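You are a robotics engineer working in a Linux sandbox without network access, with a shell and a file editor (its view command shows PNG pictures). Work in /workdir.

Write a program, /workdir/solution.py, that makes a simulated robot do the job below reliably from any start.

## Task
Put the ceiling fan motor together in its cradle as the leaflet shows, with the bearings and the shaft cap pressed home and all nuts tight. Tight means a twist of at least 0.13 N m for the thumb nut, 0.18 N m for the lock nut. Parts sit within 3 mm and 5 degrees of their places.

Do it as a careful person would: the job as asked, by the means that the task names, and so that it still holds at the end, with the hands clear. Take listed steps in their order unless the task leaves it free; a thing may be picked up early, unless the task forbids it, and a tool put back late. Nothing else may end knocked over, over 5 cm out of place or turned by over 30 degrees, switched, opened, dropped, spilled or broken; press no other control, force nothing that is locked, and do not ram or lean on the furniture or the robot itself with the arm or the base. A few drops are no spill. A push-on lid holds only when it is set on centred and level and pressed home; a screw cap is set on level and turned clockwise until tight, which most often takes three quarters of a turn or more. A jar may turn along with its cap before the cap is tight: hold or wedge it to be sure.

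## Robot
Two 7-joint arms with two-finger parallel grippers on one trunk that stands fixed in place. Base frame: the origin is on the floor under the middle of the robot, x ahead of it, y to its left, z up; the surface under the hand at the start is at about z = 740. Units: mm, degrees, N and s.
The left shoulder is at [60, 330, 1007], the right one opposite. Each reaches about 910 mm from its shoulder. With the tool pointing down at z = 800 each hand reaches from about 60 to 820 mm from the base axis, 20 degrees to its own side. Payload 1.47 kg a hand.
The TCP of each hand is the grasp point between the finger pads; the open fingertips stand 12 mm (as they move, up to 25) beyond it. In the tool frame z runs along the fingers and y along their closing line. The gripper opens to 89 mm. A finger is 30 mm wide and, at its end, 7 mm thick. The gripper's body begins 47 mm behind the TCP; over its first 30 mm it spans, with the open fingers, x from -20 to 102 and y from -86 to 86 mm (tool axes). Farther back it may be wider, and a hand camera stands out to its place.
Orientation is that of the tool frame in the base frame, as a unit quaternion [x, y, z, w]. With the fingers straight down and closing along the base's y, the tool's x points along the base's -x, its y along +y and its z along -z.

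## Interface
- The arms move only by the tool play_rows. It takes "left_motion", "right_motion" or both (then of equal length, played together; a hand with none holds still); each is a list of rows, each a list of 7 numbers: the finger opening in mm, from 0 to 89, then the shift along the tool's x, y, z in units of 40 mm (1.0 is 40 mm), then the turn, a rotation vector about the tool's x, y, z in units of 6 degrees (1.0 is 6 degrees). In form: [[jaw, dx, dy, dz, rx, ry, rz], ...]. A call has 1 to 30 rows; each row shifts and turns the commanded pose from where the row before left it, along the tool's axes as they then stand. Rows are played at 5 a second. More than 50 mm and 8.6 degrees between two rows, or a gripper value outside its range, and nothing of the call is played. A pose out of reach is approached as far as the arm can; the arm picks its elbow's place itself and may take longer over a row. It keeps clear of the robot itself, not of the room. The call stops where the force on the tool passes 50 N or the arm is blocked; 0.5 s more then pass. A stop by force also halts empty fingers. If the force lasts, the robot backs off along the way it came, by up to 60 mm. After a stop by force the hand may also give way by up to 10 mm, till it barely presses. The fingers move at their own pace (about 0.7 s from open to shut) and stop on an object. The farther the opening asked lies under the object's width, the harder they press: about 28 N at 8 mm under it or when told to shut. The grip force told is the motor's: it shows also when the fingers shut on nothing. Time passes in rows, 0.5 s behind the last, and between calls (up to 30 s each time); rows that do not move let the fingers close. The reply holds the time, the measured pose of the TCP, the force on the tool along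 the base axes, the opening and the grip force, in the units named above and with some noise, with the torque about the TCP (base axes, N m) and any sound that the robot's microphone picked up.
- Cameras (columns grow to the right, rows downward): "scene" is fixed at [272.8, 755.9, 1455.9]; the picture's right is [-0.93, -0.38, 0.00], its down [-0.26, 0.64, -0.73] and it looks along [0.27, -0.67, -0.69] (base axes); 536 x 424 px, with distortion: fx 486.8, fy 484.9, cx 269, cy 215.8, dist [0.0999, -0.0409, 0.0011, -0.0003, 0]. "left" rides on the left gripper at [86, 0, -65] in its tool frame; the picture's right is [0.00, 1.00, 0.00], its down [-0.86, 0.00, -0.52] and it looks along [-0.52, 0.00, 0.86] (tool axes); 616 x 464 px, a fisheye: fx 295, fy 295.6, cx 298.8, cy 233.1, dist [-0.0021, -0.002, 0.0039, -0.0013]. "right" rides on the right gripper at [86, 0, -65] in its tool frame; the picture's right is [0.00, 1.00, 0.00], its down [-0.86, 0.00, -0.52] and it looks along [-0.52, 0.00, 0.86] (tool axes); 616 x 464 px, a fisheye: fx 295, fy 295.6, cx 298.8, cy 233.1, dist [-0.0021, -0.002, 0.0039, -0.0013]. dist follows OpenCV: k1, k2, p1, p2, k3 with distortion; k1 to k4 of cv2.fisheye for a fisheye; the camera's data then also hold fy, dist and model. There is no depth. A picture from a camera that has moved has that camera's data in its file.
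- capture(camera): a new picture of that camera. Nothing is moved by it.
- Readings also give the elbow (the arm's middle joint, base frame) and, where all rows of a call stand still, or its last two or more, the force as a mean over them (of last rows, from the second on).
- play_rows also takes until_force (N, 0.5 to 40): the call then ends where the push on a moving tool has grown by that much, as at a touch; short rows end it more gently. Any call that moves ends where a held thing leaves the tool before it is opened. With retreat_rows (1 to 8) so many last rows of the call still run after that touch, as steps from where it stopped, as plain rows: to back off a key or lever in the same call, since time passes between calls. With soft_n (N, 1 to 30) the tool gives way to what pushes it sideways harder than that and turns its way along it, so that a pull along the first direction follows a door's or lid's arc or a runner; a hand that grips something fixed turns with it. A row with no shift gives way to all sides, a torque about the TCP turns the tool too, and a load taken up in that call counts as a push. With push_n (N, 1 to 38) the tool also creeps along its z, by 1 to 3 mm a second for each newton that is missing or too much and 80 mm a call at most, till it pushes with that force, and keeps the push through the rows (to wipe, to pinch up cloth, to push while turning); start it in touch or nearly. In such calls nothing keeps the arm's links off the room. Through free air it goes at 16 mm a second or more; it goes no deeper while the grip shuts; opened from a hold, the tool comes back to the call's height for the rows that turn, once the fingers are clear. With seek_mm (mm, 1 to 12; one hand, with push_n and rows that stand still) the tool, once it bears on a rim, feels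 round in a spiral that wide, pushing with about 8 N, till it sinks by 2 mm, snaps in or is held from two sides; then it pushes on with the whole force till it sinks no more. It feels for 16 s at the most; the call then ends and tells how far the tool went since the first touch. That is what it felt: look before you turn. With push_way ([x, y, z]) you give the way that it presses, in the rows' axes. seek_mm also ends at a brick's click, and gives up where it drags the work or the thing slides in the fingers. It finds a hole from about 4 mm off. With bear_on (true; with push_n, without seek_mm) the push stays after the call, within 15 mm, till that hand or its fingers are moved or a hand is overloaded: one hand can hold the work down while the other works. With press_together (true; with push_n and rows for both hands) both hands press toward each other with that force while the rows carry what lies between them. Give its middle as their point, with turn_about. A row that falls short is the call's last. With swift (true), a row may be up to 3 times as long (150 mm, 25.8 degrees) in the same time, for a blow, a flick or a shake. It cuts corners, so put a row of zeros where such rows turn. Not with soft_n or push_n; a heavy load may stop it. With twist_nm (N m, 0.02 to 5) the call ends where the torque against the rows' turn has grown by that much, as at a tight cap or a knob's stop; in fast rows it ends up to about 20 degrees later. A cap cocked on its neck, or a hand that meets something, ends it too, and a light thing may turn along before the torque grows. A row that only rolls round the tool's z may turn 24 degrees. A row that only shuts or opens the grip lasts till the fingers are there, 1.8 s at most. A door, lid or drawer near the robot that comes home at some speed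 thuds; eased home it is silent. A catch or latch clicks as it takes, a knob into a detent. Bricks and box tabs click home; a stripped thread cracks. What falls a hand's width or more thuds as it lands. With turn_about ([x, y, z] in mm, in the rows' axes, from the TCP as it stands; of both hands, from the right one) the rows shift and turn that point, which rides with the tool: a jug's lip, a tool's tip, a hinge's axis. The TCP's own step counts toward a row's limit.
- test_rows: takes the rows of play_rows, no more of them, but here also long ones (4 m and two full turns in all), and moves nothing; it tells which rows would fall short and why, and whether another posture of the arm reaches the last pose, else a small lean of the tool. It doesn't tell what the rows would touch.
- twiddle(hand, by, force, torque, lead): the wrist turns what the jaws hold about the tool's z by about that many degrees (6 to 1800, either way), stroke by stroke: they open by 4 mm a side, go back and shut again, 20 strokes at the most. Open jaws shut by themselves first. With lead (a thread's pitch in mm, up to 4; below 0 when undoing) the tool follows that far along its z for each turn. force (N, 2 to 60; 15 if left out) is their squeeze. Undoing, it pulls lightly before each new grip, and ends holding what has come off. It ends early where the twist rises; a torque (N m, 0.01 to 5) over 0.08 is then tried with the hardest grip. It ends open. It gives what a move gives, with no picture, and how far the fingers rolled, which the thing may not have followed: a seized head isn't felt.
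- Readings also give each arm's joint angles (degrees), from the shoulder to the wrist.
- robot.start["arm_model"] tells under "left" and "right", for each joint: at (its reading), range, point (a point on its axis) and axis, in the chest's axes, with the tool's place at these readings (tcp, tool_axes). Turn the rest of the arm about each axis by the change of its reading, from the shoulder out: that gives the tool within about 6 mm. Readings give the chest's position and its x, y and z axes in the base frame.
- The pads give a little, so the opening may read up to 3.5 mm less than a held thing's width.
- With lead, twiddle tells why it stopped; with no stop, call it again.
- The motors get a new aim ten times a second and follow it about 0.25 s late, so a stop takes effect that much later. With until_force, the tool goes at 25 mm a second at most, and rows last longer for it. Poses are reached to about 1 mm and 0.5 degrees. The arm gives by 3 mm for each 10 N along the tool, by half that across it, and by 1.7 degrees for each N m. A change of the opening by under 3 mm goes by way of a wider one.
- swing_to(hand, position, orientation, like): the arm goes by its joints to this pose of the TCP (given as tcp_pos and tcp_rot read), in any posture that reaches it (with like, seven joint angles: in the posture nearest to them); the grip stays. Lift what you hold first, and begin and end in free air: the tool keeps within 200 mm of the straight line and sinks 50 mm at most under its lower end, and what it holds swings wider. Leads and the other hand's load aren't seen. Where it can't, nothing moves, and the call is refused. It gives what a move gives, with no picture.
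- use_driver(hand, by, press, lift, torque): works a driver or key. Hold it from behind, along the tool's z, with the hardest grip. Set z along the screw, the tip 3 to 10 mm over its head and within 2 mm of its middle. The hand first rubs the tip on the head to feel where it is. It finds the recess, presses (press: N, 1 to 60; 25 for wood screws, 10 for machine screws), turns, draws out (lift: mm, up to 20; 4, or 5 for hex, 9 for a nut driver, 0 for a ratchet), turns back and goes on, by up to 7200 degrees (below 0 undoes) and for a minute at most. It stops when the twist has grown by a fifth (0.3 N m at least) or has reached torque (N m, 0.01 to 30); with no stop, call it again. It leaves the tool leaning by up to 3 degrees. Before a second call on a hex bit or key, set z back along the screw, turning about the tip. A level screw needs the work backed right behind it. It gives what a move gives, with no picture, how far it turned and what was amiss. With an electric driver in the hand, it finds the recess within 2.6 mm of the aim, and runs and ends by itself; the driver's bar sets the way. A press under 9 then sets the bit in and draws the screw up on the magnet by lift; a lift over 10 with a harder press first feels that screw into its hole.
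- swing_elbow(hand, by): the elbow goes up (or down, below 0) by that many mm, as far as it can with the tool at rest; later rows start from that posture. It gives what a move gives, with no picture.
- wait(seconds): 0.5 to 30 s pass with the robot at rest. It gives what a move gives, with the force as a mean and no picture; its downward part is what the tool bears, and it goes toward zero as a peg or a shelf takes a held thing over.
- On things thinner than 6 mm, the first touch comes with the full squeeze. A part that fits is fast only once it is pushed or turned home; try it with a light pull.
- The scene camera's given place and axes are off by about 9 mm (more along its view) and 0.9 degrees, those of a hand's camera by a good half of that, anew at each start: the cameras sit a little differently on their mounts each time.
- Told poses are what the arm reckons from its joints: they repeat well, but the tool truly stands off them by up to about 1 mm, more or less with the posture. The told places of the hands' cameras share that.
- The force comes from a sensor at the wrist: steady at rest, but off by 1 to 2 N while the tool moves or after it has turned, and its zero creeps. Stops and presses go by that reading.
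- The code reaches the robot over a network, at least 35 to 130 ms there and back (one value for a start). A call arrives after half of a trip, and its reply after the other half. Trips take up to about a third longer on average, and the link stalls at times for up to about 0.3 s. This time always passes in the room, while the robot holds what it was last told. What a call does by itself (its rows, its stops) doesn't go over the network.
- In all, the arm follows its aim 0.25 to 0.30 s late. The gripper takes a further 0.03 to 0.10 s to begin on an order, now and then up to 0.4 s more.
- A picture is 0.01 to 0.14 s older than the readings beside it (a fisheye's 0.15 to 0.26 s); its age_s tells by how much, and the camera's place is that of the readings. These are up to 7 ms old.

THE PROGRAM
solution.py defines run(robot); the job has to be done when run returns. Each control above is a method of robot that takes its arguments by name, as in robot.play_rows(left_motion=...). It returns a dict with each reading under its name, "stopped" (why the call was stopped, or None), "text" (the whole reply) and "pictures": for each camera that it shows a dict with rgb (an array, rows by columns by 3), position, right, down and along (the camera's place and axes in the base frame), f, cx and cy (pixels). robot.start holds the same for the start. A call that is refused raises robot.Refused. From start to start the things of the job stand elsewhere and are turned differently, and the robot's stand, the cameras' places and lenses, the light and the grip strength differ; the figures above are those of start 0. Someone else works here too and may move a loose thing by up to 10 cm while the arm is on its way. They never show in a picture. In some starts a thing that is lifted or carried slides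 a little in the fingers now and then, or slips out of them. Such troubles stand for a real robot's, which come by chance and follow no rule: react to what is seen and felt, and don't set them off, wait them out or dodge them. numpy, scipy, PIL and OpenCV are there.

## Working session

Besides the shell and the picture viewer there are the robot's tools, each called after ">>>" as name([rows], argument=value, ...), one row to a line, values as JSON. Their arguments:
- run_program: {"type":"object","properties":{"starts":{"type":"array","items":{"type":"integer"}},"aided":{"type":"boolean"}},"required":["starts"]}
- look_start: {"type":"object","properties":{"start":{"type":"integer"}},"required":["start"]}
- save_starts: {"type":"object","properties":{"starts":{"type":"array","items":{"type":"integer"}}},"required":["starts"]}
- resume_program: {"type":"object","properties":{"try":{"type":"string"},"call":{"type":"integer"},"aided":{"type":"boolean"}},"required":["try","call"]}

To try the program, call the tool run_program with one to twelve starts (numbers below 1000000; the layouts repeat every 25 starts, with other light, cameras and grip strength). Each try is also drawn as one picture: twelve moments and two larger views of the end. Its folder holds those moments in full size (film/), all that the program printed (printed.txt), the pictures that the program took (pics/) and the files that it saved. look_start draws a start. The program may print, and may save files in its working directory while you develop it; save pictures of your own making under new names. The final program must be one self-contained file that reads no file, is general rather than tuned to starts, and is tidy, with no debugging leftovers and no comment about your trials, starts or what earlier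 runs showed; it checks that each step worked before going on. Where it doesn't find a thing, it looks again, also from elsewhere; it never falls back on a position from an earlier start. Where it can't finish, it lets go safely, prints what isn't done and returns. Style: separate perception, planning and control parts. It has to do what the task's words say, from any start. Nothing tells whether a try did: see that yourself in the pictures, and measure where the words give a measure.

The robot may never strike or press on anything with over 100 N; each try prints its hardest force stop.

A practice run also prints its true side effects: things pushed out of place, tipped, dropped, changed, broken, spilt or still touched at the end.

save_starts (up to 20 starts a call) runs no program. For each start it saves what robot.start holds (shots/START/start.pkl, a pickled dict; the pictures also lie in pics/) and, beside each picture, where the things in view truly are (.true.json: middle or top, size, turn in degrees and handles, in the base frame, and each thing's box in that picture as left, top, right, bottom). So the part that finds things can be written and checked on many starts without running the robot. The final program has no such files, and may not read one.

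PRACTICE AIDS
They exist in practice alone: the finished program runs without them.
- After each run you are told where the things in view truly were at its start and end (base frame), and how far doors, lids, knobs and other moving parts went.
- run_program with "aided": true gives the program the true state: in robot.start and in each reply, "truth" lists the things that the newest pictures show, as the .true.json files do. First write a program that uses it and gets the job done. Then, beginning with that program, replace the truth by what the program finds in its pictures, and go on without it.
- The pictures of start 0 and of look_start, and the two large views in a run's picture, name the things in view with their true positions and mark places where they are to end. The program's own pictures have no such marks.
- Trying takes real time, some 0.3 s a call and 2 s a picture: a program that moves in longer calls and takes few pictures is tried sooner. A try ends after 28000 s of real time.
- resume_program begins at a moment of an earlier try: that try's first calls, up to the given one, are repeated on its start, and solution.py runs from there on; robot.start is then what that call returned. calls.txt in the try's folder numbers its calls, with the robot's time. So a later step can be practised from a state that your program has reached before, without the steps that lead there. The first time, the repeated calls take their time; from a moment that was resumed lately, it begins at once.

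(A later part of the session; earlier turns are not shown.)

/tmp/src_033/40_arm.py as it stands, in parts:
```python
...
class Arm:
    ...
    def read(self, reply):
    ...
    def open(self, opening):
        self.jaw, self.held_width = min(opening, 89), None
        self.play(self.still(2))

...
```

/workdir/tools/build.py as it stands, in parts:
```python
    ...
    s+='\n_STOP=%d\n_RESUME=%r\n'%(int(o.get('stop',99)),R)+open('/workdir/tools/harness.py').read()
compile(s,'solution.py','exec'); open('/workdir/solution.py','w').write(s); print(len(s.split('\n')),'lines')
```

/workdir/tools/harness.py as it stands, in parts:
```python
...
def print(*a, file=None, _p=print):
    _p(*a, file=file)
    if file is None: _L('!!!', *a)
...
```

```bash
cd /workdir && cat src/50_cell.py
```

```text
# ======================================================================================
# Control: both arms at the table
# ======================================================================================

SURVEYS = (
    [(420, 370, 180), (690, 370, 180), (690, 120, 180), (420, 120, 180)],
    [(400, 250, 120), (560, 460, 130), (660, 250, 230), (580, 40, 220)],
)


def other_side(side):
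    return "right" if side == "left" else "left"


def high_pose(side, x, y, yaw):
    """A pose well above everything, with the camera looking straight down. y and yaw are those of the left hand."""
    return frame((x, SIDES[side] * y, 1030), pointing_down(SIDES[side] * yaw, 31))


def home_pose(side):
    """Beside the work. The upper arm stands upright here, so that the posture can change with the hand at rest."""
    return frame((535, SIDES[side] * 480, 1010), pointing_down(180))


@dataclass
class Load:
    """A part in a hand: its pose in the tool frame, how that last looked, and where it was taken from."""
    part: Part
    grip: np.ndarray
    last_look: np.ndarray
    source: np.ndarray


class Cell:
    """Knows what stands where, and takes the hands about among it."""

    def __init__(self, robot):
        start = robot.start
        chest = frame(start["chest position"], np.array(start["chest axes"]).T)
        self.kinematics = {side: Kinematics(start["arm_model"][side], chest) for side in SIDES}
        self.arms = {side: Arm(robot, side) for side in SIDES}
        self.loose, self.built, self.relief = [], [], Relief([], [])
        self.loads, self.cameras, self.parked = dict.fromkeys(SIDES), {}, set()
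        self.handled = None

    @property
    def planner(self):
        return Planner(self.kinematics, Room(self.relief, self.loose + self.built))

    def bodies(self, *without):
        return [part.body for part in self.built if part not in without]

    def assembled(self, kind):
        return next(part for part in self.built if part.kind is kind)

    def burden(self, arm):
        load = self.loads[arm.side]
        return burden(arm.jaw) if load is None else burden(arm.opening, load.part, load.grip)

    def look(self, arm):
        self.cameras[arm.side] = arm.look()
        return self.cameras[arm.side]

    def swing_home(self, arm):
        """Brings an arm that is well above everything into its usual posture beside the work."""
        home = home_pose(arm.side)
        arm.swing(home, self.kinematics[arm.side].solve(home)[0])
        self.parked.add(arm.side)

    def park(self, arm):
        if arm.side not in self.parked:
            self.travel(arm, home_pose(arm.side))
            self.swing_home(arm)

    def engage(self, side):
        """The arm of that side, once the other one is out of its way and its own elbow is in order."""
        arm = self.arms[side]
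        self.park(self.arms[other_side(side)])
        if abs(arm.joints[2]) > 65:
            self.park(arm)
        return arm

    def rise(self, arm):
        """Goes straight up until the hand is clear of what is near."""
        arm.move(self.kinematics[arm.side].eased(self.planner.clear_of_all(arm.pose, self.burden(arm))), 15)

    def travel(self, arm, goal):
        """Goes up, across and down to a pose. A load is carried low, an empty hand high."""
        floors = (TABLE + 20,) if self.loads[arm.side] else (TABLE + 150, TABLE + 90, TABLE + 50)
        routes = (self.planner.route(arm.side, arm.pose, goal, self.burden(arm), floor) for floor in floors)
        route = next(filter(None, routes), None)
        if route is None:
            raise Setback(f"the {arm.side} hand has no clear way")
        self.parked.discard(arm.side)
        for poses in (route[:1], route[1:], [goal]):
            if len(poses) > 1 or gap(arm.pose, poses[0])[0] > 3:
                arm.follow(poses)

    def tour(self, side, poses):
        """Views from poses that are well above everything."""
        arm, views = self.engage(side), []
        self.park(arm)
        arm.jaw, home = 89, home_pose(side)
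        self.parked.discard(side)
        for pose in poses:
            arm.move(pose)
            views.append(self.look(arm))
        homeward = unit((place_of(home) - place_of(arm.pose)) * (1, 1, 0)) + self.kinematics[side].inward(arm.pose)
        arm.follow([shifted(arm.pose, max(home[2, 3] - arm.pose[2, 3], 0) * (Z + homeward / 2)), home])
        self.swing_home(arm)
        return views

    def overview(self, survey):
        return {side: self.tour(side, [high_pose(side, *stop) for stop in survey]) for side in SIDES}

    def circle(self, side, centre):
        """Views of a point from several sides."""
        camera, kinematics, poses = self.cameras[side], self.kinematics[side], []
        for turn, lean in ((0, 31), (-90, 20), (0, 0), (90, 20)):
            tool = frame(rotation=pointing_down(kinematics.easy_yaw(centre) + turn, lean))
            aimed = tool @ inverse(camera.hand.pose) @ camera.told
            hit = place_of(aimed) + aimed[:3, 2] * (centre[2] - (TABLE + 200) - aimed[2, 3]) / aimed[2, 2]
            inward = kinematics.inward(frame(centre))
            choices = (shifted(tool, centre - hit + distance * inward) for distance in range(0, 150, 20))
            poses += [pose for pose in choices if kinematics.strain(raised(pose, 30)) < np.inf][:1]
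        return self.tour(side, poses)

    def get_acquainted(self):
        """Finds the cradle, corrects the cameras' mounts on it, and finds the parts."""
        for arm in self.arms.values():
            self.swing_home(arm)
        for survey in SURVEYS:
            views = self.overview(survey)
            bases = [base for side in SIDES for base in find_parts(views[side], [BASE], least=0.18)]
            if bases:
                break
        else:
            raise Setback("the bottom cover is not to be seen")
        base = max(bases, key=lambda part: part.merit)
        for side in SIDES:
            circle = self.circle(side, base.place + 29 * Z)
            base.pose = calibrate(circle, [base.body], 30)[0].pose
            views[side] += circle
        everything = views["left"] + views["right"]
        marks = find_parts(everything, [RED, RING, BLUE, COVER, CARRIER, CANOPY], [base])
        for side in SIDES:
            base.pose = calibrate(views[side], [part.body for part in [base, *marks]], 9)[0].pose
        self.built = [base]
        self.take_stock(everything)

    def still_needed(self):
        return [seat.kind for seat in SEATS[len(self.built) - 1:]]

    def at_hand(self, kind):
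        return [part for part in self.loose if part.kind is kind]

    def take_stock(self, views):
        self.loose = find_parts(views, self.still_needed(), self.built)
        self.relief = Relief(views, self.loose + self.built)

    def forget_handled(self):
        """The part that was last dealt with is no longer taken to be where it was."""
        for parts in (self.loose, self.built):
            if self.handled in parts:
                parts.remove(self.handled)

    def examine(self, kind, point):
        """The part that near views show about a point, whichever way it lies; None if they show none."""
        stops = {side: self.planner.viewpoints(side, self.cameras[side], point, kind.radius) for side in SIDES}
        worth = {side: len(stops[side]) + SIDES[side] * point[1] / 200 - 0.4 * (side in self.parked) for side in SIDES}
        side = max(SIDES, key=worth.get)
        arm, views = self.engage(side), []
        for tool in stops[side]:
            self.travel(arm, tool)
            arm.open(89)
            views.append(self.look(arm))
        known = [part for part in self.loose + self.built if part is not self.handled]
        return stray_near(kind, point, views, known, self.bodies()) if len(views) > 1 else None

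    def search(self, kind):
        """Looks the table over anew for one more part of a kind, and closely at what might be it."""
        trusted, views = self.at_hand(kind), []
        near = (self.handled or self.built[0]).centre
        for survey in SURVEYS:
            views += sum(self.overview(survey).values(), [])
            self.take_stock(views)
            new = [part for part in self.at_hand(kind) if all(span(part.place, old.place) > 8 for old in trusted)]
            self.loose = [part for part in self.loose if part.kind is not kind] + trusted
            self.relief = Relief(views, self.loose + self.built)
            leads = [part.centre for part in new if span(part.place, near) < 250]
            leads += spots_like(kind, views, WORKSPACE, self.loose + self.built, near)[:3]
            leads += [part.centre for part in new]
            for index, point in enumerate(leads):
                if all(span(point, other) > 25 for other in leads[:index]) and (part := self.examine(kind, point)):
                    self.loose.append(part)
                    self.relief = Relief(views, self.loose + self.built)
                    return
        raise Lost(f"a {kind.name} is not to be found")

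    def sight(self, arm, hover, targets, others):
        """Two views of bodies in the assembly, from either side of a hovering pose, at which the hand ends."""
        load, camera = self.loads[arm.side], self.cameras[arm.side]

        def held(tool):
            return [Body(load.part.kind.shape, tool @ load.grip)] if load else []

        def worth(tool):
            view = camera.seen_from(tool, arm.opening).masked(held(tool))
            hiding = [[body for body in others if body.shape is not target.shape] for target in targets]
            return np.prod([len(view.edges(*pair)[0]) + 1 for pair in zip(targets, hiding)])

        views, back = [], []
        for lookout in self.planner.lookouts(arm.side, hover, self.burden(arm), worth):
            above = raised(hover, lookout[2, 3] - hover[2, 3])
            arm.follow([*back, above, lookout])
            views.append(self.look(arm).masked(held(arm.pose)))
            back = [above]
        arm.follow([*back, hover])
        return views

    def pick(self, arm, part, way):
        """Takes a part up, after a last look at where it lies."""
        kind, hand, others = part.kind, way.hand, self.bodies()
        self.handled = part
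        arm.open(way.width + APPROACH_PLAY)
        self.travel(arm, raised(part.pose @ hand, LOOK_RISE))
        views = [self.look(arm)]
        seen = recognise(part, views, others)
        if seen.merit < 0.22:
            raise Missing(f"the {kind.name} is not where it was")
        part.pose = seen.pose
        arm.move(raised(part.pose @ hand, 25), 15)
        arm.settle(raised(part.pose @ hand, 25))
        if arm.touch(raised(part.pose @ hand, 3), 5, 4):
            raise Missing(f"the hand met something at the {kind.name}")
        views.append(self.look(arm))
        if merit(part.body, views[1:], others) < 0.12 and recognise(part, views[1:], others, 3).merit < 0.2:
            raise Missing(f"the {kind.name} is not between the fingers")
        part.pose = sharpen(part, views, others)
        arm.settle(part.pose @ hand)
        arm.grasp(way.width)
        view = self.look(arm)
        part.pose = refit(part, [view], others, 2.7, ON_TABLE)
        grip = inverse(arm.pose) @ part.pose
        self.loose.remove(part)
        self.loads[arm.side] = Load(part, grip, grip_seen(kind, grip, view)[0], part.pose)
        arm.move(raised(arm.pose, 20), 7)

    def regard_load(self, arm):
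        """Takes note of how the load has moved in the fingers since it was last seen."""
        load = self.loads[arm.side]
        now, match = grip_seen(load.part.kind, load.last_look, self.look(arm).masked(self.bodies()))
        if match < 0.22:
            raise Setback("it has shifted in the fingers")
        load.grip, load.last_look = now @ inverse(load.last_look) @ load.grip, now

    def release(self, arm):
        """Lets go of the load and rises clear of it. Returns the part, at the pose where it was let go."""
        load = self.loads[arm.side]
        arm.ease_off()
        load.part.pose = arm.pose @ load.grip
        self.loads[arm.side] = None
        arm.open(arm.held_width + RELEASE_PLAY)
        return load.part

    def put_back(self, arm):
        """Sets the load down where it was taken from, or else right below."""
        load = self.loads[arm.side]
        tool = load.source @ inverse(load.grip)
        try:
            self.travel(arm, raised(tool, 22))
            arm.settle(raised(tool, 14), place_of(load.grip))
        except Missing:
            raise
        except Setback:
            tool = raised(arm.pose, tool[2, 3] - arm.pose[2, 3])
        arm.touch(raised(tool, -12))
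        part = self.release(arm)
        part.pose = frame((*part.place[:2], load.source[2, 3]), load.source[:3, :3])
        self.loose.append(part)

    def remove(self, part):
        """Moves a part to an open place, turning it up if it is toppled and that can be done; tells whether it did."""
        if not (plan := self.planner.removal(part)):
            return False
        spot, way = plan
        arm = self.engage(way.side)
        self.pick(arm, part, way)
        self.loads[arm.side].source = spot @ way.spin
        self.put_back(arm)
        return True

    def relocate(self, part):
        """Moves a part to an open place, after its nearest neighbours if they leave no room for the hand."""
        def distance(other):
            return span(other.centre, part.centre) - other.kind.radius - part.kind.radius

        neighbours = [other for other in self.loose if other is not part and not other.askew and distance(other) < 45]
        if self.remove(part):
            return
        for other in sorted(neighbours, key=distance)[:2]:
            if self.remove(other) and self.remove(part):
                return
        self.handled = part
        raise Missing(f"no hand can take the {part.kind.name}")

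    def set_up(self, part):
        """Turns a toppled part up, a quarter turn at a time."""
        for _ in range(5):
            self.relocate(part)
            if not (seen := self.examine(part.kind, part.centre)):
                raise Missing("it is not where it was set down")
            part.pose = seen.pose
            if not part.toppled:
                return
        raise Setback("it does not stay upright")

    def withdraw(self):
        """After a setback: frees the hands and takes them out of the way."""
        for arm in self.arms.values():
            if arm.held_width and self.loads[arm.side]:
                with suppress(Missing):
                    self.put_back(arm)
            if load := self.loads[arm.side]:
                load.part.pose, self.loads[arm.side] = arm.pose @ load.grip, None
            if arm.jaw == 0:
                arm.open(arm.opening + RELEASE_PLAY)
        for arm in self.arms.values():
            try:
                self.park(arm)
            except Setback:
                self.swing_home(arm)
```

```bash
cd /workdir && cat src/60_task.py
```

```text
# ======================================================================================
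# The task
# ======================================================================================

ATTEMPTS = 8
PATIENCE = 3600.0  # s of the robot's time, after which a setback is no longer made good


@dataclass
class Descent:
    """The way into a seat: the tool's pose over it, the part's poses from there, and the level it has to get under."""
    seat: Seat
    hover: np.ndarray
    poses: list
    stop: float


class Assembly:
    """The steps of the leaflet."""

    def __init__(self, cell):
        self.cell = cell

    def step(self, seat):
        """Puts the next part in its seat and makes it fast. After a setback it starts again from where things stand."""
        cell, number, setbacks = self.cell, len(self.cell.built), Counter()
        for attempt in range(ATTEMPTS):
            try:
                if attempt:
                    cell.withdraw()
                if len(cell.built) == number:
                    self.install(seat, setbacks[number])
                return self.fasten(seat, cell.built[number], setbacks[number + 1])
            except Lost:
                raise
            except Setback as setback:
                print(f"{seat.kind.name}: {setback}")
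                setbacks[len(cell.built)] += 1
                if isinstance(setback, Missing):
                    cell.forget_handled()
                if max(arm.time for arm in cell.arms.values()) > PATIENCE:
                    break
        raise Setback(f"the {seat.kind.name} could not be fitted")

    def fasten(self, seat, part, attempt):
        if seat.kind in PRESSES:
            self.press_home(seat, part, attempt)
        elif seat.kind is THUMB:
            self.tighten_thumb_nut(seat, part)
        elif seat.kind is LOCK:
            self.tighten_lock_nut(seat, part, attempt)

    def goal(self, seat, height):
        return seat_pose(seat, self.cell.assembled(seat.on).pose, height)

    def choices(self, seat):
        """The (transfer, part) that would fill a seat, the best first."""
        cell, hold, goal = self.cell, seat.kind.hold, self.goal(seat, seat.rest)
        found = [(way, part) for part in cell.at_hand(seat.kind)
                 for way in cell.planner.transfers(part, hold, goal, TABLE + seat.stop, hold.leans)]
        return sorted(found, key=lambda choice: choice[0].cost)

    def lies_in(self, seat, part):
        return (not part.askew and span(part.place, place_of(self.goal(seat, seat.rest))) < 5
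                and seat.home - 2.5 < part.place[2] - TABLE < seat.stop)

    def install(self, seat, attempt):
        """Brings a part into its seat, unless it has fallen into it."""
        cell, kind = self.cell, seat.kind
        if len(cell.at_hand(kind)) < cell.still_needed().count(kind):
            cell.search(kind)
        for part in cell.at_hand(kind):
            if self.lies_in(seat, part):
                cell.loose.remove(part)
                cell.built.append(part)
                cell.handled = part
                return
            if part.toppled:
                cell.set_up(part)
        if not (choices := self.choices(seat)):
            cell.relocate(cell.at_hand(kind)[0])
            if not (choices := self.choices(seat)):
                raise Setback("no hand can take it to its seat")
        way, part = choices[np.clip(2 * attempt - 2, 0, len(choices) - 1)]
        arm = cell.engage(way.side)
        arm.open(way.width + APPROACH_PLAY)
        descent = self.sound_out(arm, seat, part, way)
        cell.pick(arm, part, way)
        arm.sounds.clear()
        fresh_looks = (self.sound_out(arm, seat, part, way) for _ in range(2))
        if not any(self.insert(arm, way_in) for way_in in chain([descent], fresh_looks)):
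            raise Setback("it does not go into its seat")
        cell.release(arm)
        part.pose = self.goal(seat, seat.rest) @ way.spin
        cell.built.append(part)
        self.confirm(arm, part)

    def sound_out(self, arm, seat, part, way):
        """Looks at a seat from where the hand holds the part over it, and lays out the way down."""
        cell, spin = self.cell, way.spin
        reference = cell.assembled(BASE if seat.on is STATOR else seat.on)
        points = burden(arm.opening, part, inverse(way.hand))
        hover = cell.planner.clear_of_all(self.goal(seat, seat.entry) @ spin @ way.hand, points)
        cell.travel(arm, hover)
        targets = [reference.body] + ([shaft_tip(cell.assembled(STATOR))] if seat.over_shaft else [])
        views = cell.sight(arm, hover, targets, cell.bodies())
        seen = sharpen(reference, views, cell.bodies(reference))
        level = seen[2, 3] - reference.pose[2, 3]
        reference.pose, reference.witness, mouth = raised(seen, -level), arm.side, None
        if seat.over_shaft:
            stator = cell.assembled(STATOR)
            foot = place_of(seen) + (stator.place[2] - reference.place[2]) * Z
            stator.pose = raised(stator_seen(stator, foot, views, cell.bodies(stator)), -level)
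            mouth = place_of(shaft_tip(stator).pose)
        goal = raised(self.goal(seat, seat.rest), level) @ spin
        poses = way_down(seat, goal, place_of(goal) if mouth is None else mouth)
        return Descent(seat, hover, poses, TABLE + seat.stop + level)

    def insert(self, arm, descent):
        """Carries the load to its seat and lowers it into it; tells whether it got there."""
        self.cell.travel(arm, descent.hover)
        self.cell.regard_load(arm)
        return self.lower(arm, descent.seat, descent.poses, descent.stop)

    def lower(self, arm, seat, poses, stop):
        """Lowers the load through its poses, feeling for the way where it meets something."""
        grip, offset, seeks = self.cell.loads[arm.side].grip, np.zeros(3), 0
        hand = inverse(grip)

        def foot():
            return place_of(arm.pose @ grip)

        arm.move(raised(poses[0], max(0, foot()[2] - poses[0][2, 3])) @ hand)
        arm.touch(poses[0] @ hand, stride=5)
        arm.settle(poses[0] @ hand, place_of(grip))
        for pose in poses[1:]:
            while foot()[2] > pose[2, 3] + 1 and arm.touch(shifted(pose, offset) @ hand) and foot()[2] > stop:
                stuck, seeks = foot(), seeks + 1
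                arm.press(5)
                if foot()[2] > stuck[2] - 2 and seat.kind is COVER and stuck[2] < stop + 17:
                    self.swivel_onto_studs(arm, foot)
                    hand = inverse(pose) @ shifted(arm.pose, place_of(pose) - foot())
                if foot()[2] > stuck[2] - 2:
                    arm.press(7, seek_mm=3)
                arm.ease_off()
                if foot()[2] > max(stuck[2] - 1.5, stop) or seeks > 3:
                    return False
                offset += (foot() - stuck) * (1, 1, 0)
        arm.press(10 if seat.kind in PRESSES else 5)
        return foot()[2] < stop and (seat.kind is not THUMB or foot()[2] > poses[-1][2, 3] + 0.5)

    def swivel_onto_studs(self, arm, foot):
        """Turns the cover a little to and fro, with a light push, until its holes take the studs."""
        start = foot()
        for angle in (0.7, -0.7, -0.7, -0.7, 0.7, 0.7, 0.7, 0.7):
            poses = [turned(arm.pose, Z * angle * share, start) for share in np.linspace(0, 1, 5)]
            arm.press(5, [rows_along(pair, arm.jaw, 8)[0] for pair in zip(poses, poses[1:])] + arm.still(2))
            if foot()[2] < start[2] - 2:
                break

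    def confirm(self, arm, part):
        """Rises from a part that has been let go, and checks by sight that it lies in its place."""
        cell = self.cell
        cell.rise(arm)
        others = cell.bodies(part)
        seen = inspect(part, cell.sight(arm, arm.pose, [part.body], others), others)
        if seen.merit < 0.15:
            raise Missing("it is not to be seen in its seat")
        part.pose, part.witness = upright(*seen.place[:2], part.place[2], yaw_of(seen.pose)), arm.side

    def reach_in(self, arm, part, tool, opening):
        """Brings a hand down to a pose at a part of the assembly, by its own sight. Returns that pose as corrected."""
        offset = place_of(tool) - part.place
        eased = self.cell.kinematics[arm.side].eased
        arm.open(opening)
        self.cell.travel(arm, eased(raised(tool, 30)))
        if part.witness != arm.side:
            self.confirm(arm, part)
            tool = frame(part.place + offset, tool[:3, :3])
        arm.settle(eased(raised(tool, 25)))
        if arm.touch(tool, 5, 4):
            raise Setback("the hand met something on its way down")
        arm.settle(tool)
        return tool

    def press_home(self, seat, part, attempt):
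        """Presses a part with the fingertips, unless it was heard to snap home while held."""
        cell, hold = self.cell, PRESSES[seat.kind]
        busy = next((arm for arm in cell.arms.values() if arm.side not in cell.parked), None)
        if busy and busy.sounds[-1:] == ["snap"] and seat.kind is not RED:
            return
        stances = cell.planner.stances(part.pose, hold, [part])
        if not stances:
            raise Setback("no hand can press on it")
        efforts = [cost + sum(gap(cell.arms[side].pose, tool)) / 100 for cost, side, tool in stances]
        _, side, tool = stances[np.argmin(efforts)]
        arm = cell.engage(side)
        tool = raised(self.reach_in(arm, part, raised(tool, 9), hold.width), -9)
        arm.touch(raised(tool, -3))
        arm.press(min(18 + 4 * attempt, 34))
        proud = arm.pose[2, 3] - tool[2, 3]
        arm.ease_off()
        cell.rise(arm)
        if abs(proud) > 2 and arm.sounds[-1:] != ["snap"]:
            raise Setback("it does not go home")

    def nut_stance(self, seat, nut):
        """The hand's pose for turning a nut, at any yaw."""
        height = TABLE + seat.home + THREADS[seat.kind].tips + fingertip(seat.kind.hold.width)
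        return frame((*nut.place[:2], height), pointing_down(0))

    def aim(self, arm, kind, pose):
        """Rolls the open hand about a nut, to a pose."""
        roll = self.cell.kinematics[arm.side].roll
        arm.jaw = kind.hold.width + 8
        arm.roll(roll(arm.pose) - roll(pose), arm.pose[2, 3] - pose[2, 3])
        arm.settle(pose, tolerance=0.8)
        if np.linalg.norm(arm.force) > 12:
            raise Setback("the hand is caught on something")

    def stroke(self, arm, seat, nut, first, angle):
        """Turns a nut by one stroke, which ends where it gets hard. Returns the angle turned."""
        thread, roll = THREADS[seat.kind], self.cell.kinematics[arm.side].roll
        self.aim(arm, seat.kind, first)
        arm.jaw = 0
        arm.roll(angle, thread.pitch * angle / 360, twist_nm=0.7 * thread.torque)
        if abs(arm.opening - seat.kind.hold.width) > 2.5:
            raise Setback("the nut is not between the fingers")
        turn = roll(first) - roll(arm.pose)
        nut.pose = raised(nut.pose, -np.clip(thread.pitch * turn / 360, 0, nut.place[2] - TABLE - seat.home))
        return turn

    def wrench(self, arm, kind, first, angle, patience):
        """Turns a nut with the hardest grip; tells whether it resisted with its torque twice in a row."""
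        resisted = 0
        while resisted < 2 and patience > 0:
            self.aim(arm, kind, first)
            if arm.twiddle(angle, THREADS[kind].torque, THREADS[kind].pitch):
                resisted += 1
            else:
                resisted, patience = 0, patience - 1
        return resisted == 2

    def tighten_thumb_nut(self, seat, nut):
        cell, stance = self.cell, self.nut_stance(seat, nut)
        outward = bearing(nut.place - cell.assembled(BASE).place)
        strokes = {side: cell.planner.stroke(side, stance, outward) for side in SIDES}
        side = min(SIDES, key=lambda side: strokes[side][2] + 0.3 * (side in cell.parked))
        first, angle, _ = strokes[side]
        if not angle:
            raise Setback("no hand can turn it")
        arm = cell.engage(side)
        first = self.reach_in(arm, nut, first, THUMB.hold.width + 10)
        left = 360 * (nut.place[2] - TABLE - seat.home + 1) / THREADS[THUMB].pitch
        while left > 0:
            left -= max(self.stroke(arm, seat, nut, first, angle), 30)
            if (arm.stopped or left <= 0) and self.wrench(arm, THUMB, first, 50, 1):
                nut.pose = raised(nut.pose, TABLE + seat.home - nut.place[2])
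                return self.confirm(arm, nut)
        raise Setback("it does not get tight")

    def carrier_yaw(self, arm):
        """Looks at the carrier from over the lock nut, and comes back down."""
        cell, carrier, low = self.cell, self.cell.assembled(CARRIER), arm.pose
        arm.open(LOCK.hold.width + 8)
        arm.move(raised(low, 45), 15)
        seen = recognise(carrier, [cell.look(arm)], cell.bodies(carrier), 2)
        carrier.pose = upright(*carrier.place, yaw_of(seen.pose))
        arm.touch(low, 5, 5)
        return yaw_of(seen.pose)

    def turn_carrier(self, arm, seat, nut, first, angle, wanted, period, tolerance):
        """Spins the stator by the lock nut until the carrier has a yaw. With a short period only clockwise."""
        for _ in range(12):
            off = wrap(self.carrier_yaw(arm) - wanted, period)
            if abs(off) < tolerance:
                return
            off = off % period if period < 360 else off
            start = first if off > 0 else turned(first, -Z * min(angle, 5 - off), place_of(first))
            self.stroke(arm, seat, nut, start, np.clip(off + 0.4 * np.sign(off), -angle, angle))
        raise Setback("the carrier does not turn into place")

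    def tighten_lock_nut(self, seat, nut, attempt):
        """Runs the nut down, then tightens it while the other hand keeps the carrier and the stator from turning."""
        cell, stance, carrier = self.cell, self.nut_stance(seat, nut), self.cell.assembled(CARRIER)
        brakes = cell.planner.brakes(carrier)
        if not brakes:
            raise Setback("no hand can hold the carrier")
        _, side, facing, rim = brakes[min(attempt, len(brakes) - 1)]
        arm, brake = cell.engage(other_side(side)), cell.arms[side]
        first, angle, _ = cell.planner.stroke(arm.side, stance)
        first = self.reach_in(arm, nut, first, LOCK.hold.width + 10)
        left = 360 * (nut.place[2] - TABLE - seat.home) / THREADS[LOCK].pitch + 100
        while left > 0:
            left -= max(self.stroke(arm, seat, nut, first, angle), 30)
        self.turn_carrier(arm, seat, nut, first, angle, facing + 90, 180, 10)
        beside = frame(place_of(first), pointing_down(facing + 20))
        self.aim(arm, LOCK, beside)
        brake.open(0)
        outside = shifted(rim, 110 * heading(facing) + 60 * Z)
        cell.travel(brake, outside)
        try:
            brake.move(raised(rim, 15), 15)
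            brake.settle(raised(rim, 15), tolerance=0.8)
            brake.touch(raised(rim, -5))
            brake.press(14, bear_on=True)
            tight = self.wrench(arm, LOCK, beside, 40, 8)
        finally:
            brake.follow([raised(rim, 20), outside], 15)
            cell.park(brake)
        if not tight:
            raise Setback("it does not get tight")
        self.turn_carrier(arm, seat, nut, first, angle, CARRIER_YAW, 360, 1.3)
        self.confirm(arm, nut)


def run(robot):
    cell, todo = Cell(robot), list(SEATS)
    try:
        cell.get_acquainted()
        while todo:
            Assembly(cell).step(todo[0])
            todo.pop(0)
    except Setback as setback:
        print(f"Stopped, as {setback}. Not done: {', '.join(seat.kind.name for seat in todo)}.")
    try:
        cell.withdraw()
    except Setback as setback:
        print(f"The hands could not be taken away, as {setback}.")
```

```bash
cd /workdir && cp solution.py /tmp/final_034.py && rm -rf /tmp/src_034 && cp -r src /tmp/src_034 && python3 - <<'E'
s=open('solution.py').read()
assert s.count('def run(robot):')==1
s=s.replace('def run(robot):','def assemble(robot):')
s+='''

class OutOfTime(Exception):
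    pass


class Timed:
    """The robot, for a limited time."""

    def __init__(self, robot):
        from time import monotonic
        self.robot, self.clock, self.begun = robot, monotonic, monotonic()

    def __getattr__(self, name):
        return getattr(self.robot, name)

    def play_rows(self, *rows, **options):
        reply = self.robot.play_rows(*rows, **options)
        spent = self.clock() - self.begun
        if spent > 5640 or reply["time"] > (2600 if spent > 1.6 * reply["time"] else 2250):
            raise OutOfTime(f"Out of time after {spent:.0f} s, at the robot's {reply['time']:.0f} s.")
        return reply


def run(robot):
    try:
        assemble(Timed(robot))
    except OutOfTime as reason:
        print(reason)
'''
open('solution.py','w').write(s)
E
python3 -m py_compile solution.py && python3 -c "import solution" && grep -n "robot\b" src/40_arm.py && grep -n '"time"' src/*.py
```

```text
43:    def __init__(self, robot, side):
44:        self.robot, self.side = robot, side
46:        self.read(robot.start)
62:            self.read(getattr(self.robot, control)(**arguments))
63:        except self.robot.Refused as refusal:
79:        picture = self.robot.capture(camera=self.side)["pictures"][self.side]
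src/40_arm.py:54:        self.time, self.stopped, self.text = reply["time"], reply["stopped"] or "", reply["text"]
```

```bash
cd /workdir && sed -i 's/spent > 5640/spent > 5760/' solution.py && python3 -c "import solution"
```

```text
(no output)
```

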